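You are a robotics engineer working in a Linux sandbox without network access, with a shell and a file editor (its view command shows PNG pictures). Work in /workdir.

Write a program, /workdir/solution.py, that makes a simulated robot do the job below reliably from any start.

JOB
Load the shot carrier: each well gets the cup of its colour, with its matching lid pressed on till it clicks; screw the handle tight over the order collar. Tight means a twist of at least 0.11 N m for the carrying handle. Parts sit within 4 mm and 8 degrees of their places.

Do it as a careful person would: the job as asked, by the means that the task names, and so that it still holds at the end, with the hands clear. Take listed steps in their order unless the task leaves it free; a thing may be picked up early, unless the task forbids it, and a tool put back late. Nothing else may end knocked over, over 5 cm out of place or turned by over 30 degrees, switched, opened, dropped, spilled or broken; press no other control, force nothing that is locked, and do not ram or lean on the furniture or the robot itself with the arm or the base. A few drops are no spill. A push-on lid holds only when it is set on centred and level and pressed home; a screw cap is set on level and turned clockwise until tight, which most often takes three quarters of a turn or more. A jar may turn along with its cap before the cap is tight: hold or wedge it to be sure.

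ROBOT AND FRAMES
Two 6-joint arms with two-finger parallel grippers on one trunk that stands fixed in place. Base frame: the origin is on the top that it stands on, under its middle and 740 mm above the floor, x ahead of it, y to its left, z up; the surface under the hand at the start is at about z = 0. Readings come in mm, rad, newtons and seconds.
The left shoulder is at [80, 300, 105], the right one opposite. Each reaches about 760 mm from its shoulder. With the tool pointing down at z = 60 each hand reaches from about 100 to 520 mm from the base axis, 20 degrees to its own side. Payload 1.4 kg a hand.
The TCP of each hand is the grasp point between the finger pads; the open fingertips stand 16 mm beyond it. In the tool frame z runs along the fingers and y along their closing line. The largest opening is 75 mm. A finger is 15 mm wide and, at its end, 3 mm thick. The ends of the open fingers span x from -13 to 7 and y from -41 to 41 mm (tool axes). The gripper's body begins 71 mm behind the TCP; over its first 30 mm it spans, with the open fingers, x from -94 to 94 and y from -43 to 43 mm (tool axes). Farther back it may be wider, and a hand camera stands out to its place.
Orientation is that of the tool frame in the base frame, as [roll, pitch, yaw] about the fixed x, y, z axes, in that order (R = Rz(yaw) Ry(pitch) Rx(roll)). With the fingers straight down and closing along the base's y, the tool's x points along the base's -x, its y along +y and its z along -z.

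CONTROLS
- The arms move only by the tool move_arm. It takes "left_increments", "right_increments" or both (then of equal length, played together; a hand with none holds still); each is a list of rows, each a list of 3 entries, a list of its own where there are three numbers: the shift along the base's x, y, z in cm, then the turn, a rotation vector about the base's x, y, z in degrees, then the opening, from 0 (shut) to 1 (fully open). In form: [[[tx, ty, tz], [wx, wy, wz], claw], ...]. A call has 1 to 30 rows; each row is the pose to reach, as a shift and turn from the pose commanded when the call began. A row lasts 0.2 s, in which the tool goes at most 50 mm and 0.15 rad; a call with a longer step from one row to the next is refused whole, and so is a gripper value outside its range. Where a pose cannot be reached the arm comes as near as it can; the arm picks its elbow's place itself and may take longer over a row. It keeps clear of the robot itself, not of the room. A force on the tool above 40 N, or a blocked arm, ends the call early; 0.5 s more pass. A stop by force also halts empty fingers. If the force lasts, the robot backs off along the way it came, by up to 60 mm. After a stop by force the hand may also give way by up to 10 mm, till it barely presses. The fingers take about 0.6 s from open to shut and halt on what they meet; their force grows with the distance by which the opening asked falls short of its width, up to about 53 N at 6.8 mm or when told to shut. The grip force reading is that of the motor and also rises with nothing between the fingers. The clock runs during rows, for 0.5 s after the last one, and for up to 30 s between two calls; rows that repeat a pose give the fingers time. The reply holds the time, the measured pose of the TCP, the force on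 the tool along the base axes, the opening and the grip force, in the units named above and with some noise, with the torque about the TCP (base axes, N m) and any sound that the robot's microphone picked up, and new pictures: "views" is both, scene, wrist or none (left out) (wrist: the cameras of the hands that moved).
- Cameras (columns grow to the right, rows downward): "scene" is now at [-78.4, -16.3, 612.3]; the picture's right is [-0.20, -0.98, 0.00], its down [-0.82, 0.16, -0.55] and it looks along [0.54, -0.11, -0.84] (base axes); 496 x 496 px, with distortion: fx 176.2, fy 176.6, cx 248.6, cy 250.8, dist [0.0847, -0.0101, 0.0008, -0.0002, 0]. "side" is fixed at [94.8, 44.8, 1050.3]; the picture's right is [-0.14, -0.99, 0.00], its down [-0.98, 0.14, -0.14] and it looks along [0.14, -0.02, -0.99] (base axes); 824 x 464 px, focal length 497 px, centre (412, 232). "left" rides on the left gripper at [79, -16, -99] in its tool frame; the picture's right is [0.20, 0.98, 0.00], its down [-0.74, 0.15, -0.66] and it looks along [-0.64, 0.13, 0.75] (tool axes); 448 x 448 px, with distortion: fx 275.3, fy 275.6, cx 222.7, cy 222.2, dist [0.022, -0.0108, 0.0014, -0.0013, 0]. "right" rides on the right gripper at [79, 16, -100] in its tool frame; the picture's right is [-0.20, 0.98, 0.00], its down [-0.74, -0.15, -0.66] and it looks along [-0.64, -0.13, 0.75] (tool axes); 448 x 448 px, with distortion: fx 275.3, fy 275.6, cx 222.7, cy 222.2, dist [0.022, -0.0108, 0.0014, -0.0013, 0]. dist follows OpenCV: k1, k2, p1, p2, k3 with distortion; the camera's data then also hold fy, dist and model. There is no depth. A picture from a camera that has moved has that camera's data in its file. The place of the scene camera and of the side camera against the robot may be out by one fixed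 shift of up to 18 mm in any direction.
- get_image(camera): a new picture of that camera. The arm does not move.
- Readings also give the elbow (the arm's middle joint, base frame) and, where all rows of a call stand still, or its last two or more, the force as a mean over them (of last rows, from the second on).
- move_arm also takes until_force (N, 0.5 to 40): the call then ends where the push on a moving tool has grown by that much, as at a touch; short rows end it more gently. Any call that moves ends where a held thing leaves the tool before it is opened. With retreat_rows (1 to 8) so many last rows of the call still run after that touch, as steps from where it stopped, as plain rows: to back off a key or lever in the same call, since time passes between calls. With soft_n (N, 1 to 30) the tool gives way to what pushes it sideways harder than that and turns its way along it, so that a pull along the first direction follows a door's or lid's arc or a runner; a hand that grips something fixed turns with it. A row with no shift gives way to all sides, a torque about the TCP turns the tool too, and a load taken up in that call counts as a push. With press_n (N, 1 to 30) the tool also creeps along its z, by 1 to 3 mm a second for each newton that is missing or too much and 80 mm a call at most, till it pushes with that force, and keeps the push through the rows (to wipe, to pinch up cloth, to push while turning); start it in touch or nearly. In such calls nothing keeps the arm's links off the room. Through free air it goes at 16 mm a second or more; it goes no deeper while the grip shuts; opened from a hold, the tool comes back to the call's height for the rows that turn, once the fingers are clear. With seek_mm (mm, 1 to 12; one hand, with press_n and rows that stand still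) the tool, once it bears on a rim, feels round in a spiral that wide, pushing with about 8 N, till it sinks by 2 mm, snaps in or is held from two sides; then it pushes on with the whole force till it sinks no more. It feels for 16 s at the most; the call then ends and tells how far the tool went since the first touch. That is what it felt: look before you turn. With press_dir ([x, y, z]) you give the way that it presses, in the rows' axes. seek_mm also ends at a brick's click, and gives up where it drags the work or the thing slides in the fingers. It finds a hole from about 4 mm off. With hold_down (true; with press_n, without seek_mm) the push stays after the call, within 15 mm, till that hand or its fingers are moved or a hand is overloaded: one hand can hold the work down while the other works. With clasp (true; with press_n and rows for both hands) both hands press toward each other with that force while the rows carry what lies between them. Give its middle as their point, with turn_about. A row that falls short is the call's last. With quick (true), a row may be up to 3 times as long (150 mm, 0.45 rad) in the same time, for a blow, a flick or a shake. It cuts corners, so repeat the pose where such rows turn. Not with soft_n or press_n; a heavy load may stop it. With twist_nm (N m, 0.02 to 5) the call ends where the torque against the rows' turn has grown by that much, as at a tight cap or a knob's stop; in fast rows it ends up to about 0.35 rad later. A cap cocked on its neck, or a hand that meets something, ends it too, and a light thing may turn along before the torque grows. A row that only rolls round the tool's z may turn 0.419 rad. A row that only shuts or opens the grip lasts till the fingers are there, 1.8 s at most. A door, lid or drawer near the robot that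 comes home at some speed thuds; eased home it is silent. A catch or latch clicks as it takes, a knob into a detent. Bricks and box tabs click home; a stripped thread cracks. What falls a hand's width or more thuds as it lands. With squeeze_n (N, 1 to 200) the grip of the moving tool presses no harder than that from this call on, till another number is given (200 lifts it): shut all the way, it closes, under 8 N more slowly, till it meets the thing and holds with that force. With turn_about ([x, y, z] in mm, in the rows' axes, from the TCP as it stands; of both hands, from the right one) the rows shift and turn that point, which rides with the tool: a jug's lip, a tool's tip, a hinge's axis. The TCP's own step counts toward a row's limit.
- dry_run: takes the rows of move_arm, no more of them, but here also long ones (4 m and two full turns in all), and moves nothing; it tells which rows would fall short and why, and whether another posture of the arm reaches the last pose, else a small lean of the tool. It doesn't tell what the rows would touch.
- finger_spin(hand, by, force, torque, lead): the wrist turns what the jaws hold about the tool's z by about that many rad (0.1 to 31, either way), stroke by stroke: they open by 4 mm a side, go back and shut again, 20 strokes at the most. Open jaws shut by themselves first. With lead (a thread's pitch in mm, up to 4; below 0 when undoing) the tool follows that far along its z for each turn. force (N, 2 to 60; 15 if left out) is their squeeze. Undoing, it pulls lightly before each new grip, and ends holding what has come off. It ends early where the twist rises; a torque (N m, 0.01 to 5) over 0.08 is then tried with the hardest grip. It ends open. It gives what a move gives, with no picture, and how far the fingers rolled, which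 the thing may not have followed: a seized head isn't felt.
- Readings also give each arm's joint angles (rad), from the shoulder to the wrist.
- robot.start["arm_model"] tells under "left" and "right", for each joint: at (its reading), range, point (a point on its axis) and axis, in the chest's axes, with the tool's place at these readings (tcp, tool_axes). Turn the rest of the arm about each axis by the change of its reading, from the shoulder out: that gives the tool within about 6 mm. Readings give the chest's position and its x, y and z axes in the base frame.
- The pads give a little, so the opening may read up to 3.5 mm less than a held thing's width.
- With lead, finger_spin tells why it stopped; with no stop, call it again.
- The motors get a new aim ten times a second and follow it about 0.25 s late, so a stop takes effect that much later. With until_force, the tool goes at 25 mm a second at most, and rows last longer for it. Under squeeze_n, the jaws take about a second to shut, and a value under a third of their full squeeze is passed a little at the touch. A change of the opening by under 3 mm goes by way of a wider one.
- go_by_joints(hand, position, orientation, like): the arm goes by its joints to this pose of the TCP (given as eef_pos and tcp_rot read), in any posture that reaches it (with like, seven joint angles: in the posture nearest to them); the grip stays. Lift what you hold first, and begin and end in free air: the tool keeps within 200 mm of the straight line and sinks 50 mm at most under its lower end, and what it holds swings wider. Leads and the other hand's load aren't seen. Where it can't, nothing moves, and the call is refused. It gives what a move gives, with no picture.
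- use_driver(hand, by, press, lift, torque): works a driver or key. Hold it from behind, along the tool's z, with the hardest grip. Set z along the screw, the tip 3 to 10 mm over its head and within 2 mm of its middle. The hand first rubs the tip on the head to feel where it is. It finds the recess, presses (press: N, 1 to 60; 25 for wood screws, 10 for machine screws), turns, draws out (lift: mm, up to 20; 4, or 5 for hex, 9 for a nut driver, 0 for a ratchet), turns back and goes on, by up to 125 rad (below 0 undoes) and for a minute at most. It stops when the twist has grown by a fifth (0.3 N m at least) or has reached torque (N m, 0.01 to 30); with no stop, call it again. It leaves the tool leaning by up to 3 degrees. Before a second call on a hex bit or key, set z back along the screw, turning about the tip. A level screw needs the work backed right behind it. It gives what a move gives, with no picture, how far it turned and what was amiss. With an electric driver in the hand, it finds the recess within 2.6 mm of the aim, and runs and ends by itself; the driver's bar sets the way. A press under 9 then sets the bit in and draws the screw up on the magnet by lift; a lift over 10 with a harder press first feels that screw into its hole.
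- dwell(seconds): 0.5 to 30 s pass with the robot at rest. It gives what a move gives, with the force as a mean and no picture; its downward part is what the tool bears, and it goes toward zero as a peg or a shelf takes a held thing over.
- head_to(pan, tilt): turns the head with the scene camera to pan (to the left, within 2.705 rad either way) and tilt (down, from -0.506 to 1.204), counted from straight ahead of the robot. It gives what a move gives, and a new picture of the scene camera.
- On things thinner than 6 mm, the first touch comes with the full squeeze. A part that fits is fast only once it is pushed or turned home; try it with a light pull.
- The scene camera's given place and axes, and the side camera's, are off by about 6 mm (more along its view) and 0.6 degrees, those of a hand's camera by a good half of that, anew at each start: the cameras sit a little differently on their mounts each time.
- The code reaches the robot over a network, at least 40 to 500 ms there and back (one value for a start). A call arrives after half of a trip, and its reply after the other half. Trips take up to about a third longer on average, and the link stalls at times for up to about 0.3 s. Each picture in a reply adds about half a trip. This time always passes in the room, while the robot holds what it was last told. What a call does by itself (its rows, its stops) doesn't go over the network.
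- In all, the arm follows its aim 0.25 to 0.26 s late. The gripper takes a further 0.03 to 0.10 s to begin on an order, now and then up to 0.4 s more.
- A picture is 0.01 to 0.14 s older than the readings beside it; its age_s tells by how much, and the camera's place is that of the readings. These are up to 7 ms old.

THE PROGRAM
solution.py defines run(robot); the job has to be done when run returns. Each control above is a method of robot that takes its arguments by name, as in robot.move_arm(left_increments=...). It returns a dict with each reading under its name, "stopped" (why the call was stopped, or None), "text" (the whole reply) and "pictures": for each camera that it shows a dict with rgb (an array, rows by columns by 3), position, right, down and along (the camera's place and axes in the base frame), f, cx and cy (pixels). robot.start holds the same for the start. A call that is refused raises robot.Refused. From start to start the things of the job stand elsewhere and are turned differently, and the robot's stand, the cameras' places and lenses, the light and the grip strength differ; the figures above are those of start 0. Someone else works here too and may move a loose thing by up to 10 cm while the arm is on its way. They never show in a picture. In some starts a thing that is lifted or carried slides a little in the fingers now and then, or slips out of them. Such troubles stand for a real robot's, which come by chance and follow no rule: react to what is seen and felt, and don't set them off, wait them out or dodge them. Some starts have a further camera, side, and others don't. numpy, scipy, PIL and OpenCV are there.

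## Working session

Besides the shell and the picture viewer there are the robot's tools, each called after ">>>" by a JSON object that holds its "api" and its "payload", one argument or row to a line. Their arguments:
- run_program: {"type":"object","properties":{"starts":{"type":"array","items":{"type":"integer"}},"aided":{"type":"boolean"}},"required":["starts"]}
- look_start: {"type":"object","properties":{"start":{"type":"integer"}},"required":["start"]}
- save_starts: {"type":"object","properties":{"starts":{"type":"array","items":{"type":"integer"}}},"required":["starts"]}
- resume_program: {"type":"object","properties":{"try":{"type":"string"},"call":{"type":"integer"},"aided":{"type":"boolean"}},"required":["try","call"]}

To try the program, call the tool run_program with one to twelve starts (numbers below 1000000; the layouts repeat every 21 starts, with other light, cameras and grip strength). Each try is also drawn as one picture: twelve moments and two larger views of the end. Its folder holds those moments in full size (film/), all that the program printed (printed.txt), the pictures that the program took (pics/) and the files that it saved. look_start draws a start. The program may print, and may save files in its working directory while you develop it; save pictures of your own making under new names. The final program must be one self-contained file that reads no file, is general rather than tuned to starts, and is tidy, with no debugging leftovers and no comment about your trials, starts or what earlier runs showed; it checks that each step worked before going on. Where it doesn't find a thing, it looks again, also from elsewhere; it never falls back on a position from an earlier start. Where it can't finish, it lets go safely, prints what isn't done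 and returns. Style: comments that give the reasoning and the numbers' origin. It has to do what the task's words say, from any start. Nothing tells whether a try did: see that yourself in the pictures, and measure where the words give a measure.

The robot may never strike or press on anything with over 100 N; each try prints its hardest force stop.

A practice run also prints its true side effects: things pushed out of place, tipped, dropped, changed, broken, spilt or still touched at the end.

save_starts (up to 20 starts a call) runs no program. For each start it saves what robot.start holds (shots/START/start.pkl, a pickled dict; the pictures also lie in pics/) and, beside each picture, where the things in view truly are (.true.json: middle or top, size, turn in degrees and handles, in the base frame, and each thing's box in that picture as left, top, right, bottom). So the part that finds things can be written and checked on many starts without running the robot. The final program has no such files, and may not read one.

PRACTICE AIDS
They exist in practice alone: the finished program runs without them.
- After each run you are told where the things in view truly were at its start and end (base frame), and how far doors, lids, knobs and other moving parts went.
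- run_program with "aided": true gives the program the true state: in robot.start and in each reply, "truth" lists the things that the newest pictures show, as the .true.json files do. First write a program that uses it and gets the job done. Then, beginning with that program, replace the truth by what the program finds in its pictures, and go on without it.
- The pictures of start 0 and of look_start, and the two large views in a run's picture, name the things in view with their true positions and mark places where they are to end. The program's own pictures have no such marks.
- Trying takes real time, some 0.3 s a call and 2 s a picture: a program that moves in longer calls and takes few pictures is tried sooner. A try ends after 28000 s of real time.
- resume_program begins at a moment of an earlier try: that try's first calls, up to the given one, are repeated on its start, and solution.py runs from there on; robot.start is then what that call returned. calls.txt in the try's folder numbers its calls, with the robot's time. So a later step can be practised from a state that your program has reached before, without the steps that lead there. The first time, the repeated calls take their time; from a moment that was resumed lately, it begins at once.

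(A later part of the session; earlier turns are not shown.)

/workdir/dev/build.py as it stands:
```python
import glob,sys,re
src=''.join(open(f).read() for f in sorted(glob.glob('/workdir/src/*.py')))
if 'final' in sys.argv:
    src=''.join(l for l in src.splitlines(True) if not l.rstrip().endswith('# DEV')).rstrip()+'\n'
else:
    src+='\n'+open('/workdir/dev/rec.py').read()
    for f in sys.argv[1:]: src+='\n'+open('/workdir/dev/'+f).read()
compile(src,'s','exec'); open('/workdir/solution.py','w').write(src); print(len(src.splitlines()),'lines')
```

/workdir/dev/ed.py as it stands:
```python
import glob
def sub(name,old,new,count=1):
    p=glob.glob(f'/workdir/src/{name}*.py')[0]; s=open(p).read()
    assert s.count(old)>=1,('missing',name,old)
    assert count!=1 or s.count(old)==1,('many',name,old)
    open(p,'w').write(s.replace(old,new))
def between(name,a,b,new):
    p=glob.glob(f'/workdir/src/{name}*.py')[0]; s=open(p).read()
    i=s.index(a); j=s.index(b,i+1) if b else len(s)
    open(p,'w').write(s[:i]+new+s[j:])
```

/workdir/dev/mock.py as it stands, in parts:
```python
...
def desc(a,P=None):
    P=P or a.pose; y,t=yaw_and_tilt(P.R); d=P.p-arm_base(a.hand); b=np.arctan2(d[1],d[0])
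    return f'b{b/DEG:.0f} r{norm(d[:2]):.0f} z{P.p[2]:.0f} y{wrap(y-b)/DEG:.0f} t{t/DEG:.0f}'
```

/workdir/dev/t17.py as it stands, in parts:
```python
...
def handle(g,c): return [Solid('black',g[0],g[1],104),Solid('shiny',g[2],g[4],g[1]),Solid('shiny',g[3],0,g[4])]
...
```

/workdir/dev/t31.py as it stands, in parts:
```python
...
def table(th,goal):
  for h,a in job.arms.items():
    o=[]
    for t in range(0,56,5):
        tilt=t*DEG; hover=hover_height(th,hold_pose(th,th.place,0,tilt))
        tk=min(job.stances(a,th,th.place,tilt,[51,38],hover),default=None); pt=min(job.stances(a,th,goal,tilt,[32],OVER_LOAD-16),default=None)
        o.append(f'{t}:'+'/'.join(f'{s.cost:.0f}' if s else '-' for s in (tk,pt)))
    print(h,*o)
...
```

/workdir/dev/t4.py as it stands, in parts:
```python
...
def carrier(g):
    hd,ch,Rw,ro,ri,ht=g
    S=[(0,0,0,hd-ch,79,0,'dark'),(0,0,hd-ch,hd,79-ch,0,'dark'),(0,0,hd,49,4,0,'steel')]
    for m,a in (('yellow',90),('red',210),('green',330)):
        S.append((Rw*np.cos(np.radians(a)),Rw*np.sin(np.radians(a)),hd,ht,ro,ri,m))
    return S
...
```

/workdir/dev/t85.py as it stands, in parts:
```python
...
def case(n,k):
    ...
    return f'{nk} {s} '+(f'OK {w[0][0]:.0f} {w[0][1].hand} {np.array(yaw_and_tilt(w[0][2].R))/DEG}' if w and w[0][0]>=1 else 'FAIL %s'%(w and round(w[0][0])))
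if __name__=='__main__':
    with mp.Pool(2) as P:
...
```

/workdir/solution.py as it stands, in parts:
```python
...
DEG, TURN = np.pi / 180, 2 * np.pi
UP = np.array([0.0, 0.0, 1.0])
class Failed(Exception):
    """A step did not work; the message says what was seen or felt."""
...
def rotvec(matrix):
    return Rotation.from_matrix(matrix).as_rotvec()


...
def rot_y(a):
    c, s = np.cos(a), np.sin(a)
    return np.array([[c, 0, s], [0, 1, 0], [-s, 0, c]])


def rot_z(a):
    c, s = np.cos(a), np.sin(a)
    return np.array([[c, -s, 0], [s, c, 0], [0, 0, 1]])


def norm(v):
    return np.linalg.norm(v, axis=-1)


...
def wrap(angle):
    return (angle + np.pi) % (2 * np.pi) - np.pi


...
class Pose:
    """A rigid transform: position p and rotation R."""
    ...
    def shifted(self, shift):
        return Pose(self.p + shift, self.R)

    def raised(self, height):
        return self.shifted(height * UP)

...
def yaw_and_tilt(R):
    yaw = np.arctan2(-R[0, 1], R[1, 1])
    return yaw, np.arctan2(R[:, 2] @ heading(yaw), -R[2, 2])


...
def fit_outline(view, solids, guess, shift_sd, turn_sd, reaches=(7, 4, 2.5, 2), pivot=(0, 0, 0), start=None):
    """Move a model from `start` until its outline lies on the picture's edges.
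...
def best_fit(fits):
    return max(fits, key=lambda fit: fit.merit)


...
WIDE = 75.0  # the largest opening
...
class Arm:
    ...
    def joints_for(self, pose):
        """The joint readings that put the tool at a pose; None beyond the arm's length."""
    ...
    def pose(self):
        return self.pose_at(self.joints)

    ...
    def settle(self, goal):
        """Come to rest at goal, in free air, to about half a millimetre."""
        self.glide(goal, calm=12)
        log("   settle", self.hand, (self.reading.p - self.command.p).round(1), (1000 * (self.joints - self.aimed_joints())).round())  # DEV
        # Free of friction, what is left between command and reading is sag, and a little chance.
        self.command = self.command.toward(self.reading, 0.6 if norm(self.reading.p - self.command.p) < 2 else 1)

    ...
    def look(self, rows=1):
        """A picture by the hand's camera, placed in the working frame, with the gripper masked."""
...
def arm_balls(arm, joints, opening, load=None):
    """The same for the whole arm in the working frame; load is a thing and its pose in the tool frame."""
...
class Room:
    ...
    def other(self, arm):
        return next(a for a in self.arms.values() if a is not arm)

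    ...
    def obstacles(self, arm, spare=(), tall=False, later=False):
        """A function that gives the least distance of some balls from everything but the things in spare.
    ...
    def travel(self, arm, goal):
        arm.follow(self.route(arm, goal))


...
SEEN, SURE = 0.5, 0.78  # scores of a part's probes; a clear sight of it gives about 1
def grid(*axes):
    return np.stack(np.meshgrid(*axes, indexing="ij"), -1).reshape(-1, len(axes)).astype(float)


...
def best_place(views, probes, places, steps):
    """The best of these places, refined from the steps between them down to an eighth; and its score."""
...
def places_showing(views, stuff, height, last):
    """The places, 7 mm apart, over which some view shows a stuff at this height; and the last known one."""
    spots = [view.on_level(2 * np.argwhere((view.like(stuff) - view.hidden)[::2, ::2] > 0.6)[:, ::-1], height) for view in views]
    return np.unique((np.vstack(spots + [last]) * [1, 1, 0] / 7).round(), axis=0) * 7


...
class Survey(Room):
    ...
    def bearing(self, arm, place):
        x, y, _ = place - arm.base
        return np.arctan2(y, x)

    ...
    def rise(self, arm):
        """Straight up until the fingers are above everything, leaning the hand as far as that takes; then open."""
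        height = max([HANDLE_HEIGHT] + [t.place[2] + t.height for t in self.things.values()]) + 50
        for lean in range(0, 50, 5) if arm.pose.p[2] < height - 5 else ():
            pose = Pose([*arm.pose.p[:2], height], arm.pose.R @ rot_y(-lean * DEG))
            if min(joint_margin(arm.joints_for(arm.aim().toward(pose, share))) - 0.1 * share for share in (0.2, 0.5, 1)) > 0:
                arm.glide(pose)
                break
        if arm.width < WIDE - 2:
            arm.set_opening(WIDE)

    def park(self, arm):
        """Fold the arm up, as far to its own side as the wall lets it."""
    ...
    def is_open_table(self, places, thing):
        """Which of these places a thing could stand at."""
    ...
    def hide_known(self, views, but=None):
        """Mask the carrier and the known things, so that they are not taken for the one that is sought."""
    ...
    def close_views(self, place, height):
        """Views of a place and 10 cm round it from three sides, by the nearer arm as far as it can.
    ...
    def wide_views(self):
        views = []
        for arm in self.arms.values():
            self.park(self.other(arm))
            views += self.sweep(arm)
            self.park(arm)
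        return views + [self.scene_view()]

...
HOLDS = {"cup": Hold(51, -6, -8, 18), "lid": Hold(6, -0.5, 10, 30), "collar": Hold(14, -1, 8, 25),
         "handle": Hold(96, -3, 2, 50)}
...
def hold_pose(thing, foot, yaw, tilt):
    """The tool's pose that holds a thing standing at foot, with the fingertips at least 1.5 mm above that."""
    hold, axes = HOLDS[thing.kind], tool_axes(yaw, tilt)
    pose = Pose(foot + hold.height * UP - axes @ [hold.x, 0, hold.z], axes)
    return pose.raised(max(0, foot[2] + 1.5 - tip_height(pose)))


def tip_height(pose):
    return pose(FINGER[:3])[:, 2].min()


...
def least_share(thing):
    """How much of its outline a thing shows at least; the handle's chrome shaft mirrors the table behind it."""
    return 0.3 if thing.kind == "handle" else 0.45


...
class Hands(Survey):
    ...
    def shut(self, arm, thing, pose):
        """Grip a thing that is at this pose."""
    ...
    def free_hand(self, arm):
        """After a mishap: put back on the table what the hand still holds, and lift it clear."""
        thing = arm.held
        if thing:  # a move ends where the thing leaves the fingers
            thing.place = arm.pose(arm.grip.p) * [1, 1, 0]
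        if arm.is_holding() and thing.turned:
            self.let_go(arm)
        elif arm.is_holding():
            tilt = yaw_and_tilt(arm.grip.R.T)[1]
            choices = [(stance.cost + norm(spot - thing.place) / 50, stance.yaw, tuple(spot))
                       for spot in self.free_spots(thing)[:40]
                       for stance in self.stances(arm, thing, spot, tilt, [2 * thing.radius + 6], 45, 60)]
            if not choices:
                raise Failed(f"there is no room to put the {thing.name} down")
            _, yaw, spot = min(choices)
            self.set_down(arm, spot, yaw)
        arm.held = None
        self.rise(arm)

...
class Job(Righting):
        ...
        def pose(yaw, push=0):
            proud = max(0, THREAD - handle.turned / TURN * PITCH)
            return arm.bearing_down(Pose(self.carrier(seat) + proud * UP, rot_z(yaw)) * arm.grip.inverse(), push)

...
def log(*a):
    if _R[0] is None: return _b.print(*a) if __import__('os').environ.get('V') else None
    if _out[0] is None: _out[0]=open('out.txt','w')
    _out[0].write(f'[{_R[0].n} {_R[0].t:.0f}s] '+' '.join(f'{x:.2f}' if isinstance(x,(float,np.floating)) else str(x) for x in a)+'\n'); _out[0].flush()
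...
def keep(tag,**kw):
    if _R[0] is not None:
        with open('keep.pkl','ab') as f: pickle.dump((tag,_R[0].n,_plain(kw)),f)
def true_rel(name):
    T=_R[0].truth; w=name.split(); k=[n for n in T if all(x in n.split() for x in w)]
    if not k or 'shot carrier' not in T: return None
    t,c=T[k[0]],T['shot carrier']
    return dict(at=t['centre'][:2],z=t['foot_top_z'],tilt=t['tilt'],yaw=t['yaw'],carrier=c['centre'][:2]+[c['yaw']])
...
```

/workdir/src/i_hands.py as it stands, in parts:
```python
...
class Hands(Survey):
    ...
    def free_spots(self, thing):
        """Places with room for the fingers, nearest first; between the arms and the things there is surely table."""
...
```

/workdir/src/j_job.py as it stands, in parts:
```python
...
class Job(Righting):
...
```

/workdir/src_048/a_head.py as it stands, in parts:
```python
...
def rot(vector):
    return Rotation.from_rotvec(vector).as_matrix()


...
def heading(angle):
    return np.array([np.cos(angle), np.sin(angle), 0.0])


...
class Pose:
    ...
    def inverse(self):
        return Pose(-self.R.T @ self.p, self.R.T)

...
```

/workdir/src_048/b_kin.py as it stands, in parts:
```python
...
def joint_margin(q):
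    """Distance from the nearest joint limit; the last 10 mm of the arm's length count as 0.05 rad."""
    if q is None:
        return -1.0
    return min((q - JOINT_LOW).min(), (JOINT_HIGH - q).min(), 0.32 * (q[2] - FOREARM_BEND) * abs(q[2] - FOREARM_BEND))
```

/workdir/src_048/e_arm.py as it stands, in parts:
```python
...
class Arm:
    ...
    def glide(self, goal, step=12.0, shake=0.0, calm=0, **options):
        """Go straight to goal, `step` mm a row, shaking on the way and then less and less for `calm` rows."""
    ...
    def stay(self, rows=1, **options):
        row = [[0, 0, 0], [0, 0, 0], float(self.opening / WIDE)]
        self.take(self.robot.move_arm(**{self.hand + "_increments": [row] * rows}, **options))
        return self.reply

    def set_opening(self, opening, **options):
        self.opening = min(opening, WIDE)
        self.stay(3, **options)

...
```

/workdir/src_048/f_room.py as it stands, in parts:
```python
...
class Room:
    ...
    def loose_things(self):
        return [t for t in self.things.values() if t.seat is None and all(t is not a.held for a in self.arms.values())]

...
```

```bash
cd /workdir/dev; cat > ../src/i_topple.py <<'EOF'
# ---------------------------------------------------------------------------- a toppled handle

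# A handle that lies with its knob over the origin and its foot toward -x.  The knob stands out 5.3 mm
# farther than the foot, 90 mm from it, so the axis slopes by 3.4 degrees.
KNOB = HOLDS["handle"].height * UP
LYING = Pose(16 * UP, rot_y(86.6 * DEG)) * Pose(-KNOB)


def fit_lying(view, handle, lying, span):
    """The lying handle's pose in a view, which must show its knob within about `span` of where it was."""
    fit = best_fit(fit_outline(view, handle.solids, lying, (span, span, 2), np.array([0, 0, span]) * DEG, pivot=KNOB,
                               start=lying.shifted(shift)) for shift in grid(*[[-span / 2, 0, span / 2]] * 2, [0]))
    log("lying", fit.share, fit.count, fit.pose(KNOB) - lying(KNOB), rotvec(fit.pose.R @ lying.R.T) / DEG)  # DEV
    keep("lying", view=view, solids=handle.solids, pose=fit.pose, name="handle", guess=lying, span=span)  # DEV
    if fit.share < least_share(handle) or fit.count < 25:
        raise Failed("the handle does not lie where it seemed to")
    return fit.pose


def knob_pose(lying, hold):
    """The tool's pose that has this hold on a lying handle, with the fingertips at least 2 mm above the table."""
    return (lying * hold).raised(max(0, 2 - tip_height(lying * hold)))


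class Righting(Reaching):
    """Stands the handle up again, which may topple where it slips out of the fingers."""

    def find_lying(self, views, handle):
        """A black knob at the end of a shaft, with bare table on both sides of them."""
        probes = [(LYING(grid([-8, 0, 8], [-10, 0, 10], [94, 100])), "black", 0.7),
                  (LYING(grid([0], [-3, 0, 3], np.arange(5, 85, 8))), "table", -0.7),
                  (LYING(grid([0], [-28, 28], np.arange(0, 110, 10))), "table", 0.5)]
        places = places_showing(self.hide_known(views), "black", LYING(KNOB)[2], handle.place)
        places = places[self.is_open_table(places, handle)]
        places = (places[:, None] + grid([0], [0], np.arange(0, 360, 10) * DEG)).reshape(-1, 3)
        place, score = best_place(views, probes, places, (7, 7, 10 * DEG)) if len(places) else (None, 0)
        log("find lying", len(places), place, score, true_rel("handle"))  # DEV
        keep("find lying", views=views, job=self, name="handle", handle=handle)  # DEV
        if score < SEEN:
            raise Failed("the handle is nowhere to be seen")
        return Pose([*place[:2], 0], rot_z(place[2])) * LYING

    def lying_holds(self, handle, lying):
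        """Each (room to spare, arm, hold) that suits the handle both as it lies and upright.

        The hand has to turn through 87 degrees: from leaning a little backward till it is nearly level, or
        from leaning as far forward as the camera allows to leaning backward.
        """
        for arm in self.arms.values():
            gap = self.obstacles(arm, later=True)
            for yaw, tilt in np.r_[grid([0], [70, 75, 80]), grid([180], [-55, -50, -45])] * DEG:
                hold = hold_pose(handle, np.zeros(3), yaw, tilt)
                path = [arm.joints_for(knob_pose(lying, hold).raised(height)) for height in (0, 40)]
                margin = min(map(joint_margin, path))
                if margin > 0.02:
                    yield min(100 * margin, *(gap(arm_balls(arm, joints, 56)) for joints in path)), arm, hold

    def stand_up(self, handle):
        self.things.pop(handle.name, None)  # the room's map holds upright things only
        lying = self.find_lying(self.close_views(handle.place, 32) + self.wide_views(), handle)
        lying = self.find_lying(self.close_views(lying(KNOB / 2), 32), handle)
        room, arm, hold = max(self.lying_holds(handle, lying), key=lambda choice: choice[0], default=(0, None, None))
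        if room < 1:
            raise Failed("no arm can take the handle where it lies")
        log("righting", room, arm.hand, np.array(yaw_and_tilt(hold.R)) / DEG)  # DEV
        self.park(self.other(arm))
        self.travel(arm, knob_pose(lying, hold).raised(40))
        arm.opening = 56
        for height, span in ((40, 10), (32, 3), (0, 3)):
            arm.settle(knob_pose(lying, hold).raised(height))
            lying = fit_lying(arm.look(), handle, lying, span)
        self.shut(arm, handle, lying)
        self.things[handle.name] = handle
        self.rise(arm)
        self.free_hand(arm)

    def seek(self, thing):
        try:
            super().seek(thing)
        except Failed:
            if thing.kind != "handle":
                raise
            self.stand_up(thing)


EOF
cat > e10.py <<'EOF'
from ed import *
sub('h','''leaning the hand as far as that takes; then open."""''','''leaning the hand as far as that takes; empty fingers open."""''')
sub('h','if arm.width < WIDE - 2:','if arm.width < WIDE - 2 and not arm.held:')
sub('i_h','[2 * thing.radius + 6], 45, 60)]','[2 * thing.radius + 6], 45)]')
EOF
python3 e10.py; python3 - <<'EOF'
s=open('t85.py').read()
i=s.index('def one'); j=s.index("if __name__")
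s=s[:i]+'''lib.fit_lying=lambda v,h,l,s:l
def one(nk):
    job,th,lying=case(*nk); w=sorted(job.lying_holds(th,lying),key=lambda w:-w[0]); k=lying(KNOB); a=np.arctan2(*lying.R[1::-1,2]); th.place=k*[1,1,0]
    s=f'{nk} '+' '.join(f'{h[0]} r{norm((k-A.base)[:2]):.0f} a{wrap(a-job.bearing(A,k))/DEG:.0f}' for h,A in job.arms.items())
    if w: s+=f' | {w[0][0]:.0f} {w[0][1].hand} {np.array(yaw_and_tilt(w[0][2].R))/DEG}'
    job.find_lying=lambda *a:lying; job.close_views=job.wide_views=lambda *a:[]; put=[]; g=job.ground
    job.ground=lambda arm,goal:(put.append(desc(arm,goal)),g(arm,goal))
    try: job.stand_up(th)
    except Failed as e: return s+' FAIL '+str(e)
    return s+' OK '+put[0]
'''+s[j:]
open('t85.py','w').write(s)
EOF
python3 build.py; time python3 t85.py 4 > ../out/t85.txt; grep -c OK ../out/t85.txt; cat ../out/t85.txt | head -84; cp ../runs/048_start3012/solution.py ../solution.py
```

```text
2063 lines
33
(0, 0) l r608 a63 r r342 a-9 | -14 right [-0. 80.] FAIL no arm can take the handle where it lies
(1, 0) l r363 a-172 r r239 a15 | -2 left [180. -55.] FAIL no arm can take the handle where it lies
(2, 0) l r486 a-96 r r141 a124 | -5 right [180. -55.] FAIL no arm can take the handle where it lies
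(3, 0) l r253 a130 r r401 a-2 | 31 left [180. -55.] FAIL the left arm does not reach [148.  28. 125.]
(4, 0) l r526 a-31 r r319 a-118 | 24 right [180. -55.] FAIL the right arm does not reach [302. -61. 125.]
(5, 0) l r778 a74 r r324 a28 | 29 right [-0. 80.] OK b-29 r240 z93 y-40 t80
(6, 0) l r372 a116 r r591 a43 | 18 left [-0. 80.] OK b-32 r388 z93 y-0 t80
(8, 0) l r496 a1 r r121 a-145 | -34 right [180. -55.] FAIL no arm can take the handle where it lies
(7, 0) l r376 a149 r r355 a39 | 8 right [-0. 80.] OK b45 r295 z93 y30 t80
(9, 0) l r432 a-88 r r372 a176 | 40 right [180. -55.] FAIL the right arm does not reach [389.  32. 125.]
(11, 0) l r566 a118 r r503 a50 FAIL no arm can take the handle where it lies
(10, 0) l r531 a110 r r552 a42 | 3 left [180. -45.] FAIL the left arm does not reach [450.  88. 125.]
(13, 0) l r481 a-92 r r175 a143 | 27 right [180. -55.] FAIL the right arm does not reach [ 269. -147.  125.]
(14, 0) l r557 a-71 r r301 a-154 | 40 right [180. -55.] FAIL the right arm does not reach [ 390. -117.  125.]
(12, 0) l r304 a-105 r r338 a117 | 41 left [-0. 80.] OK b-52 r339 z93 y10 t80
(16, 0) l r415 a71 r r403 a-24 | -8 left [-0. 80.] FAIL no arm can take the handle where it lies
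(17, 0) l r774 a19 r r466 a-32 FAIL no arm can take the handle where it lies
(15, 0) l r613 a149 r r457 a83 | 12 right [-0. 80.] OK b12 r427 z93 y-20 t80
(19, 0) l r785 a32 r r507 a-17 FAIL no arm can take the handle where it lies
(18, 0) l r730 a0 r r381 a-55 | 24 right [-0. 80.] OK b10 r333 z93 y20 t80
(0, 1) l r657 a41 r r332 a-24 | 3 right [-0. 70.] OK b14 r244 z94 y-20 t70
(1, 1) l r551 a19 r r203 a-75 | -27 right [-0. 80.] FAIL no arm can take the handle where it lies
(20, 0) l r420 a-79 r r503 a-159 | 4 left [-0. 80.] OK b-23 r387 z93 y0 t80
(2, 1) l r527 a53 r r243 a-43 | 22 right [-0. 80.] OK b45 r210 z93 y-40 t80
(4, 1) l r418 a75 r r465 a-10 | -8 left [-0. 80.] FAIL no arm can take the handle where it lies
(3, 1) l r408 a-24 r r223 a-166 | 4 left [-0. 80.] OK b-75 r339 z93 y-10 t80
(5, 1) l r767 a-72 r r222 a-108 | 52 right [-0. 70.] OK b-20 r253 z94 y-20 t70
(6, 1) l r320 a155 r r496 a63 | 21 left [180. -55.] FAIL the left arm does not reach [359.  87. 125.]
(7, 1) l r408 a-81 r r252 a149 | 40 right [180. -55.] FAIL the right arm does not reach [269. -28. 125.]
(8, 1) l r376 a71 r r423 a-26 | 7 left [-0. 80.] OK b-59 r347 z93 y-0 t80
(10, 1) l r516 a140 r r538 a70 | 9 left [180. -45.] FAIL the left arm does not reach [479.  28. 125.]
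(11, 1) l r626 a-114 r r376 a178 | -11 right [180. -55.] FAIL no arm can take the handle where it lies
(9, 1) l r486 a-1 r r420 a-83 | 26 right [-0. 80.] OK b51 r424 z93 y0 t80
(13, 1) l r440 a105 r r313 a1 | 5 right [-0. 80.] OK b45 r210 z93 y-40 t80
(12, 1) l r292 a94 r r498 a-1 | 25 left [-0. 80.] OK b-52 r339 z93 y10 t80
(14, 1) l r615 a-55 r r295 a-128 | 2 right [180. -45.] FAIL the right arm does not reach [ 389. -148.  125.]
(16, 1) l r389 a82 r r370 a-22 | 8 left [180. -55.] FAIL the left arm does not reach [208. -62. 125.]
(17, 1) l r722 a107 r r455 a51 FAIL no arm can take the handle where it lies
(15, 1) l r693 a-29 r r441 a-88 | 22 right [-0. 80.] OK b21 r415 z93 y0 t80
(19, 1) l r776 a-15 r r432 a-65 | 11 right [-0. 80.] OK b17 r405 z93 y0 t80
(18, 1) l r427 a-106 r r336 a151 | 41 left [-0. 70.] OK b-45 r464 z94 y0 t70
(0, 2) l r591 a95 r r292 a17 | -12 right [-0. 80.] FAIL no arm can take the handle where it lies
(20, 1) l r355 a158 r r648 a92 | 9 left [180. -55.] FAIL the left arm does not reach [481. 212. 125.]
(1, 2) l r358 a-128 r r242 a48 | -52 left [180. -45.] FAIL no arm can take the handle where it lies
(2, 2) l r438 a112 r r329 a10 | 1 left [180. -50.] FAIL no arm can take the handle where it lies
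(3, 2) l r254 a-118 r r346 a59 | -25 left [180. -55.] FAIL no arm can take the handle where it lies
(5, 2) l r647 a121 r r308 a54 | 8 right [-0. 80.] OK b-6 r270 z93 y-40 t80
(4, 2) l r450 a-30 r r287 a-137 | 40 right [180. -55.] FAIL the right arm does not reach [273.  -1. 125.]
(7, 2) l r537 a-31 r r199 a-130 | 39 right [180. -55.] FAIL the right arm does not reach [ 269. -117.  125.]
(6, 2) l r463 a-23 r r435 a-107 | 12 right [180. -55.] FAIL the right arm does not reach [359.  92. 125.]
(8, 2) l r416 a-37 r r237 a-168 | 10 right [180. -55.] FAIL the right arm does not reach [208.   2. 125.]
(9, 2) l r419 a-52 r r344 a-156 | 37 right [180. -55.] FAIL the right arm does not reach [329.  32. 125.]
(10, 2) l r553 a-81 r r395 a-158 | 4 right [180. -55.] FAIL the right arm does not reach [ 450. -117.  125.]
(12, 2) l r379 a-20 r r359 a-129 | -8 left [-0. 80.] FAIL no arm can take the handle where it lies
(11, 2) l r557 a153 r r439 a79 | 3 left [180. -45.] FAIL the left arm does not reach [392. -29. 125.]
(14, 2) l r553 a-107 r r293 a169 | 40 right [180. -55.] FAIL the right arm does not reach [ 420. -147.  125.]
(13, 2) l r415 a-146 r r251 a87 | 48 right [-0. 80.] OK b36 r256 z93 y-40 t80
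(16, 2) l r330 a138 r r385 a25 | 40 left [180. -55.] FAIL the left arm does not reach [238. -62. 125.]
(15, 2) l r630 a156 r r463 a92 | 16 right [-0. 80.] OK b7 r452 z93 y30 t80
(18, 2) l r453 a107 r r513 a30 | -5 left [180. -50.] FAIL no arm can take the handle where it lies
(19, 2) l r731 a69 r r488 a14 FAIL no arm can take the handle where it lies
(20, 2) l r466 a48 r r649 a-15 FAIL no arm can take the handle where it lies
(0, 3) l r585 a123 r r253 a42 | 5 right [-0. 80.] OK b0 r208 z93 y-40 t80
(1, 3) l r413 a103 r r371 a3 | -20 left [-0. 80.] FAIL no arm can take the handle where it lies
(17, 2) l r824 a-55 r r397 a-99 | 41 right [-0. 70.] OK b-4 r388 z94 y0 t70
(3, 3) l r375 a-28 r r231 a168 | 18 right [180. -55.] FAIL the right arm does not reach [148. 151. 125.]
(2, 3) l r534 a66 r r243 a-28 | 15 right [-0. 80.] OK b45 r210 z93 y-40 t80
(5, 3) l r619 a172 r r240 a97 | 50 right [-0. 75.] OK b-13 r274 z94 y30 t75
(6, 3) l r476 a-40 r r464 a-120 | 29 right [180. -55.] FAIL the right arm does not reach [389.  92. 125.]
(4, 3) l r382 a-107 r r321 a136 | 42 left [-0. 70.] OK b-48 r400 z94 y-0 t70
(8, 3) l r280 a156 r r376 a25 | 40 left [180. -55.] FAIL the left arm does not reach [208. -32. 125.]
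(7, 3) l r513 a57 r r363 a-28 | 21 right [-0. 80.] OK b37 r298 z93 y30 t80
(10, 3) l r488 a118 r r557 a48 | 19 left [180. -55.] FAIL the left arm does not reach [450.  87. 125.]
(11, 3) l r579 a106 r r490 a38 FAIL no arm can take the handle where it lies
(9, 3) l r389 a65 r r522 a-16 | 26 left [-0. 80.] OK b-42 r359 z93 y-10 t80
(13, 3) l r513 a-65 r r210 a-170 | -18 right [180. -55.] FAIL no arm can take the handle where it lies
(14, 3) l r646 a33 r r473 a-29 FAIL no arm can take the handle where it lies
(12, 3) l r316 a83 r r515 a-6 | 12 left [-0. 80.] OK b-49 r317 z93 y-30 t80
(15, 3) l r611 a162 r r441 a95 | 14 right [-0. 80.] OK b11 r456 z93 y-20 t80
(16, 3) l r370 a126 r r407 a24 | 34 left [180. -55.] FAIL the left arm does not reach [273. -60. 125.]
(18, 3) l r534 a-165 r r286 a107 | 33 right [180. -55.] FAIL the right arm does not reach [ 360. -237.  125.]
(17, 3) l r817 a-10 r r438 a-56 | 3 right [-0. 80.] OK b13 r398 z93 y0 t80
(19, 3) l r786 a-40 r r409 a-89 | 32 right [-0. 80.] OK b17 r405 z93 y0 t80
(20, 3) l r394 a-112 r r508 a166 | 9 left [-0. 80.] OK b-21 r415 z93 y-0 t80
real	0m32.881s
user	1m1.162s
sys	0m0.696s
```

```bash
cd /workdir/dev; cat > e11.py <<'EOF'
from ed import *
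sub('i_t','self.shut(arm, handle, lying)','self.shut(arm, handle, lying * Pose(R=rot_z(yaw_and_tilt(hold.R)[0])))')
sub('i_t','grid([0], [70, 75, 80]), grid([180], [-55, -50, -45])','grid([0], [60, 70, 75, 80]), grid([180], [-65, -60, -55, -50, -45])')
EOF
python3 e11.py; python3 build.py; time python3 t85.py 4 > ../out/t85.txt; grep -c OK ../out/t85.txt; grep -v "OK.*t[678].$" ../out/t85.txt | cut -c1-130| head -84; cp ../runs/048_start3012/solution.py ../solution.py
```

```text
2063 lines
59
(0, 0) l r608 a63 r r342 a-9 | -14 right [-0. 80.] FAIL no arm can take the handle where it lies
(2, 0) l r486 a-96 r r141 a124 | 2 right [180. -65.] OK b35 r257 z100 y-109 t-65
(1, 0) l r363 a-172 r r239 a15 | 3 left [180. -65.] OK b-74 r341 z100 y110 t-65
(3, 0) l r253 a130 r r401 a-2 | 31 left [180. -55.] OK b-71 r284 z100 y109 t-55
(4, 0) l r526 a-31 r r319 a-118 | 24 right [180. -55.] OK b45 r338 z100 y110 t-55
(8, 0) l r496 a1 r r121 a-145 | -31 right [180. -65.] FAIL no arm can take the handle where it lies
(10, 0) l r531 a110 r r552 a42 | 3 left [180. -45.] OK b-28 r442 z100 y110 t-45
(11, 0) l r566 a118 r r503 a50 FAIL no arm can take the handle where it lies
(9, 0) l r432 a-88 r r372 a176 | 57 right [180. -65.] OK b45 r466 z100 y-110 t-65
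(13, 0) l r481 a-92 r r175 a143 | 29 right [180. -65.] OK b35 r257 z100 y-109 t-65
(14, 0) l r557 a-71 r r301 a-154 | 52 right [180. -65.] OK b28 r375 z100 y-110 t-65
(16, 0) l r415 a71 r r403 a-24 | -7 left [180. -65.] FAIL no arm can take the handle where it lies
(17, 0) l r774 a19 r r466 a-32 FAIL no arm can take the handle where it lies
(19, 0) l r785 a32 r r507 a-17 FAIL no arm can take the handle where it lies
(1, 1) l r551 a19 r r203 a-75 | -27 right [-0. 80.] FAIL no arm can take the handle where it lies
(4, 1) l r418 a75 r r465 a-10 | -7 left [180. -65.] FAIL no arm can take the handle where it lies
(3, 1) l r408 a-24 r r223 a-166 | 6 right [180. -65.] OK b62 r442 z100 y110 t-65
(5, 1) l r767 a-72 r r222 a-108 | 53 right [180. -65.] OK b-20 r255 z100 y109 t-65
(6, 1) l r320 a155 r r496 a63 | 21 left [180. -55.] OK b-35 r365 z100 y110 t-55
(7, 1) l r408 a-81 r r252 a149 | 61 right [180. -65.] OK b52 r341 z100 y-110 t-65
(11, 1) l r626 a-114 r r376 a178 | -4 right [180. -65.] FAIL no arm can take the handle where it lies
(10, 1) l r516 a140 r r538 a70 | 9 left [180. -45.] FAIL no free way for the left arm to [481.  32. 125.]
(14, 1) l r615 a-55 r r295 a-128 | 2 right [180. -45.] OK b24 r362 z100 y-100 t-45
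(17, 1) l r722 a107 r r455 a51 FAIL no arm can take the handle where it lies
(18, 1) l r427 a-106 r r336 a151 | 61 right [180. -65.] OK b39 r425 z100 y-110 t-65
(16, 1) l r389 a82 r r370 a-22 | 12 left [180. -65.] OK b-67 r389 z100 y110 t-65
(0, 2) l r591 a95 r r292 a17 | -12 right [-0. 80.] FAIL no arm can take the handle where it lies
(20, 1) l r355 a158 r r648 a92 | 12 left [180. -65.] OK b-12 r429 z100 y-110 t-65
(1, 2) l r358 a-128 r r242 a48 | -26 left [180. -65.] FAIL no arm can take the handle where it lies
(2, 2) l r438 a112 r r329 a10 | 1 left [180. -50.] FAIL no arm can take the handle where it lies
(3, 2) l r254 a-118 r r346 a59 | -25 left [180. -65.] FAIL no arm can take the handle where it lies
(4, 2) l r450 a-30 r r287 a-137 | 50 right [180. -60.] OK b55 r365 z100 y110 t-60
(7, 2) l r537 a-31 r r199 a-130 | 41 right [180. -65.] OK b40 r276 z100 y-109 t-65
(8, 2) l r416 a-37 r r237 a-168 | 20 right [180. -65.] OK b63 r335 z100 y-110 t-65
(6, 2) l r463 a-23 r r435 a-107 | 12 right [180. -55.] FAIL no free way for the right arm to [361.  88. 125.]
(9, 2) l r419 a-52 r r344 a-156 | 37 right [180. -55.] OK b50 r425 z100 y-110 t-55
(10, 2) l r553 a-81 r r395 a-158 | 5 right [180. -60.] OK b24 r429 z100 y-110 t-60
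(12, 2) l r379 a-20 r r359 a-129 | -2 right [180. -65.] FAIL no arm can take the handle where it lies
(11, 2) l r557 a153 r r439 a79 | 3 left [180. -45.] OK b-45 r466 z100 y-110 t-45
(14, 2) l r553 a-107 r r293 a169 | 58 right [180. -65.] OK b22 r389 z100 y-110 t-65
(16, 2) l r330 a138 r r385 a25 | 61 left [180. -65.] OK b-63 r402 z100 y110 t-65
(18, 2) l r453 a107 r r513 a30 | -5 left [180. -50.] FAIL no arm can take the handle where it lies
(19, 2) l r731 a69 r r488 a14 FAIL no arm can take the handle where it lies
(20, 2) l r466 a48 r r649 a-15 FAIL no arm can take the handle where it lies
(1, 3) l r413 a103 r r371 a3 | -19 left [180. -65.] FAIL no arm can take the handle where it lies
(3, 3) l r375 a-28 r r231 a168 | 24 right [180. -65.] OK b78 r458 z100 y-110 t-65
(4, 3) l r382 a-107 r r321 a136 | 59 right [180. -65.] OK b48 r403 z100 y110 t-65
(6, 3) l r476 a-40 r r464 a-120 | 29 right [180. -55.] FAIL no free way for the right arm to [391.  88. 125.]
(8, 3) l r280 a156 r r376 a25 | 61 left [180. -65.] OK b-65 r362 z100 y110 t-65
(11, 3) l r579 a106 r r490 a38 FAIL no arm can take the handle where it lies
(13, 3) l r513 a-65 r r210 a-170 | -8 right [180. -65.] FAIL no arm can take the handle where it lies
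(14, 3) l r646 a33 r r473 a-29 FAIL no arm can take the handle where it lies
(16, 3) l r370 a126 r r407 a24 | 34 left [180. -55.] OK b-60 r416 z100 y-110 t-55
(18, 3) l r534 a-165 r r286 a107 | 33 right [180. -55.] OK b11 r305 z100 y-110 t-55
real	0m41.651s
user	1m18.656s
sys	0m0.603s
```

```bash
cd /workdir/dev; cat > x11.py <<'EOF'
_insert=Job.insert; _n=[0]
def insert(job,arm,seat,yaw):
    h=arm.held
    if h.kind=='handle' and _n[0]<3:
        _n[0]+=1
        def room(s): return min([norm(s-t.place)-t.radius for t in job.loose_things()]+[norm(s-job.carrier.p)-79]+[norm((s-a.base)[:2])-90 for a in job.arms.values()]+[-job.leaflet.inverse()(s)[0]])
        spot=next(s for s in job.free_spots(h) if room(s)>125 and norm((s-arm.base)[:2])<400)
        goal=Pose(spot,rot_z(job.bearing(arm,spot)))*arm.grip.inverse(); job.travel(arm,goal.raised(25))
        for k in range(12):
            d=(_n[0]*130+job.carrier.p[0]*7+30*k)*DEG; P=Pose(goal.p+10*UP,rot(22*DEG*heading(d))@goal.R)
            if joint_margin(arm.joints_for(P))>0.03: break
        arm.glide(P); arm.set_opening(70); arm.stay(5); log('TOPPLED'); raise Failed('test topple')
    return _insert(job,arm,seat,yaw)
Job.insert=insert
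EOF
python3 build.py x11.py
```

```text
2078 lines
```

>>> {"api": "run_program", "payload": {
  "starts": [3021,3010,3006,3015],
  "aided": true
}}

```text
start 3021: the program ran to its end; ended at 2334 s after 810 calls; force stops 0; side effects: none; picture: runs/050_start3021/film.png
truly, at the start (base frame, mm): shot carrier middle [395.0, 199.0, 25.0], turned 87.0 degrees; green shot cup middle [135.0, 96.0, 26.0], turned 178.0 degrees; yellow shot cup middle [219.0, 293.0, 26.0], turned 83.0 degrees; red shot cup middle [162.0, 375.0, 26.0], turned -114.0 degrees; order collar middle [343.0, 72.0, 10.0], turned 139.0 degrees; green shot lid middle [216.0, 201.0, 6.0], turned -32.0 degrees; yellow shot lid middle [597.0, -171.0, 6.0], turned -43.0 degrees; red shot lid middle [161.0, -115.0, 6.0], turned -156.0 degrees; carrying handle middle [395.0, -231.0, 52.0], turned 22.0 degrees; blue shot cup middle [420.0, 430.0, 26.0], turned -90.0 degrees; blue shot lid middle [400.0, -130.0, 6.0], turned -90.0 degrees; leaflet middle [631.0, 125.0, 133.0], turned -84.0 degrees
truly, at the end (base frame, mm): shot carrier middle [395.0, 198.0, 25.0], turned 87.0 degrees; green shot cup middle [421.0, 241.0, 42.0], turned -133.0 degrees; yellow shot cup middle [344.0, 202.0, 42.0], turned 25.0 degrees; red shot cup middle [417.0, 155.0, 42.0], turned 140.0 degrees; order collar middle [395.0, 198.0, 26.0], turned 151.0 degrees; green shot lid middle [421.0, 241.0, 66.0], turned -48.0 degrees; yellow shot lid middle [344.0, 202.0, 66.0], turned 13.0 degrees; red shot lid middle [417.0, 155.0, 66.0], turned -101.0 degrees; carrying handle middle [395.0, 198.0, 88.0], turned -21.0 degrees; blue shot cup middle [420.0, 430.0, 26.0], turned -90.0 degrees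; blue shot lid middle [400.0, -130.0, 6.0], turned -90.0 degrees
Trouble with the handle: the handle slipped out of the fingers.
Trouble with the handle: test topple.
Trouble with the handle: test topple.
Trouble with the handle: test topple.
The carrier is loaded: each lid clicked, and the handle took 0.29 N m.

start 3010: the program ran to its end; ended at 2138 s after 756 calls; force stops 0; side effects: none; picture: runs/050_start3010/film.png
truly, at the start (base frame, mm): shot carrier middle [251.0, 144.0, 25.0], turned 17.0 degrees; green shot cup middle [164.0, -151.0, 26.0], turned 113.0 degrees; yellow shot cup middle [270.0, -47.0, 26.0], turned -114.0 degrees; red shot cup middle [451.0, 175.0, 26.0], turned 117.0 degrees; order collar middle [348.0, -33.0, 10.0], turned 61.0 degrees; green shot lid middle [460.0, 47.0, 6.0], turned -162.0 degrees; yellow shot lid middle [236.0, -304.0, 6.0], turned -11.0 degrees; red shot lid middle [367.0, -170.0, 6.0], turned -132.0 degrees; carrying handle middle [273.0, -206.0, 52.0], turned -94.0 degrees; blue shot cup middle [420.0, 280.0, 26.0], turned -90.0 degrees; blue shot lid middle [400.0, -280.0, 6.0], turned -90.0 degrees; leaflet middle [658.0, -16.0, 133.0], turned -91.0 degrees
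truly, at the end (base frame, mm): shot carrier middle [251.0, 144.0, 25.0], turned 17.0 degrees; green shot cup middle [299.0, 134.0, 42.0], turned 178.0 degrees; yellow shot cup middle [236.0, 192.0, 42.0], turned -68.0 degrees; red shot cup middle [217.0, 107.0, 42.0], turned 63.0 degrees; order collar middle [251.0, 144.0, 26.0], turned 81.0 degrees; green shot lid middle [299.0, 134.0, 66.0], turned -165.0 degrees; yellow shot lid middle [236.0, 192.0, 66.0], turned 13.0 degrees; red shot lid middle [217.0, 107.0, 66.0], turned -43.0 degrees; carrying handle middle [208.0, -35.0, 14.0], turned -22.0 degrees; blue shot cup middle [420.0, 280.0, 26.0], turned -90.0 degrees; blue shot lid middle [400.0, -280.0, 6.0], turned -90.0 degrees
truly, parts that move: white pizza box lid flap turns from 90 (shut) to 0 (open) degrees: 0 at the start, 0 to 0 on the way, 0 at the end; white pizza box left lid wing turns from 90 (shut) to 0 (open) degrees: 0 at the start, 0 to 0 on the way, 0 at the end
Trouble with the handle: test topple.
Trouble with the handle: no arm can take the handle where it lies.
Trouble with the handle: no arm can take the handle where it lies.
Trouble with the handle: no arm can take the handle where it lies.
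Trouble with the handle: no arm can take the handle where it lies.
Trouble with the handle: no arm can take the handle where it lies.
Trouble with the handle: no arm can take the handle where it lies.
Stopped: the handle could not be loaded.  Not loaded: handle.

start 3006: the program ran to its end; ended at 653 s after 258 calls; force stops 0; side effects: none; picture: runs/050_start3006/film.png
truly, at the start (base frame, mm): shot carrier middle [286.0, -36.0, 25.0], turned -88.0 degrees; green shot cup middle [149.0, -158.0, 26.0], turned 46.0 degrees; yellow shot cup middle [348.0, 106.0, 26.0], turned -14.0 degrees; red shot cup middle [184.0, 196.0, 26.0], turned -65.0 degrees; order collar middle [480.0, -283.0, 10.0], turned 122.0 degrees; green shot lid middle [423.0, -110.0, 6.0], turned 126.0 degrees; yellow shot lid middle [203.0, 106.0, 6.0], turned -135.0 degrees; red shot lid middle [300.0, -191.0, 6.0], turned -25.0 degrees; carrying handle middle [129.0, 9.0, 52.0], turned 97.0 degrees; blue shot cup middle [370.0, 280.0, 26.0], turned -90.0 degrees; blue shot lid middle [350.0, -280.0, 6.0], turned -90.0 degrees; leaflet middle [598.0, 15.0, 133.0], turned -93.0 degrees
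truly, at the end (base frame, mm): shot carrier middle [286.0, -36.0, 25.0], turned -88.0 degrees; green shot cup middle [262.0, -80.0, 42.0], turned 94.0 degrees; yellow shot cup middle [335.0, -33.0, 42.0], turned -31.0 degrees; red shot cup middle [259.0, 8.0, 42.0], turned -119.0 degrees; order collar middle [286.0, -35.0, 26.0], turned 159.0 degrees; green shot lid middle [262.0, -80.0, 66.0], turned 97.0 degrees; yellow shot lid middle [335.0, -33.0, 66.0], turned -131.0 degrees; red shot lid middle [259.0, 8.0, 66.0], turned 7.0 degrees; carrying handle middle [129.0, 20.0, 52.0], turned 98.0 degrees; blue shot lid middle [350.0, -280.0, 6.0], turned -90.0 degrees; blue shot cup middle [370.0, 280.0, 26.0], turned -90.0 degrees
CRASH StopIteration()

start 3015: the program ran to its end; ended at 2178 s after 791 calls; force stops 0; side effects: none; picture: runs/050_start3015/film.png
truly, at the start (base frame, mm): shot carrier middle [325.0, -108.0, 25.0], turned 178.0 degrees; green shot cup middle [412.0, 89.0, 26.0], turned -117.0 degrees; yellow shot cup middle [90.0, -63.0, 26.0], turned -27.0 degrees; red shot cup middle [146.0, 157.0, 26.0], turned -168.0 degrees; order collar middle [460.0, -175.0, 10.0], turned -156.0 degrees; green shot lid middle [247.0, -425.0, 6.0], turned 130.0 degrees; yellow shot lid middle [418.0, -422.0, 6.0], turned -115.0 degrees; red shot lid middle [135.0, -180.0, 6.0], turned -169.0 degrees; carrying handle middle [252.0, 74.0, 52.0], turned 53.0 degrees; blue shot cup middle [370.0, 230.0, 26.0], turned -90.0 degrees; blue shot lid middle [350.0, -330.0, 6.0], turned -90.0 degrees; leaflet middle [609.0, -40.0, 133.0], turned -90.0 degrees
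truly, at the end (base frame, mm): shot carrier middle [325.0, -108.0, 25.0], turned 178.0 degrees; green shot cup middle [283.0, -82.0, 42.0], turned -145.0 degrees; yellow shot cup middle [323.0, -158.0, 42.0], turned -124.0 degrees; red shot cup middle [369.0, -86.0, 42.0], turned 127.0 degrees; order collar middle [326.0, -108.0, 26.0], turned -147.0 degrees; green shot lid middle [283.0, -82.0, 66.0], turned -126.0 degrees; yellow shot lid middle [323.0, -158.0, 66.0], turned -65.0 degrees; red shot lid middle [369.0, -86.0, 66.0], turned -157.0 degrees; carrying handle middle [133.0, 104.0, 14.0], turned 31.0 degrees; blue shot lid middle [350.0, -330.0, 6.0], turned -90.0 degrees; blue shot cup middle [370.0, 230.0, 26.0], turned -90.0 degrees
truly, parts that move: white pizza box lid flap turns from 90 (shut) to 0 (open) degrees: 0 at the start, 0 to 0 on the way, 0 at the end; white pizza box left lid wing turns from 90 (shut) to 0 (open) degrees: 0 at the start, 0 to 0 on the way, 0 at the end
Trouble with the handle: test topple.
Trouble with the handle: test topple.
Trouble with the handle: test topple.
Trouble with the handle: no arm can take the handle where it lies.
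Trouble with the handle: no arm can take the handle where it lies.
Trouble with the handle: no arm can take the handle where it lies.
Trouble with the handle: no arm can take the handle where it lies.
Stopped: the handle could not be loaded.  Not loaded: handle.
```

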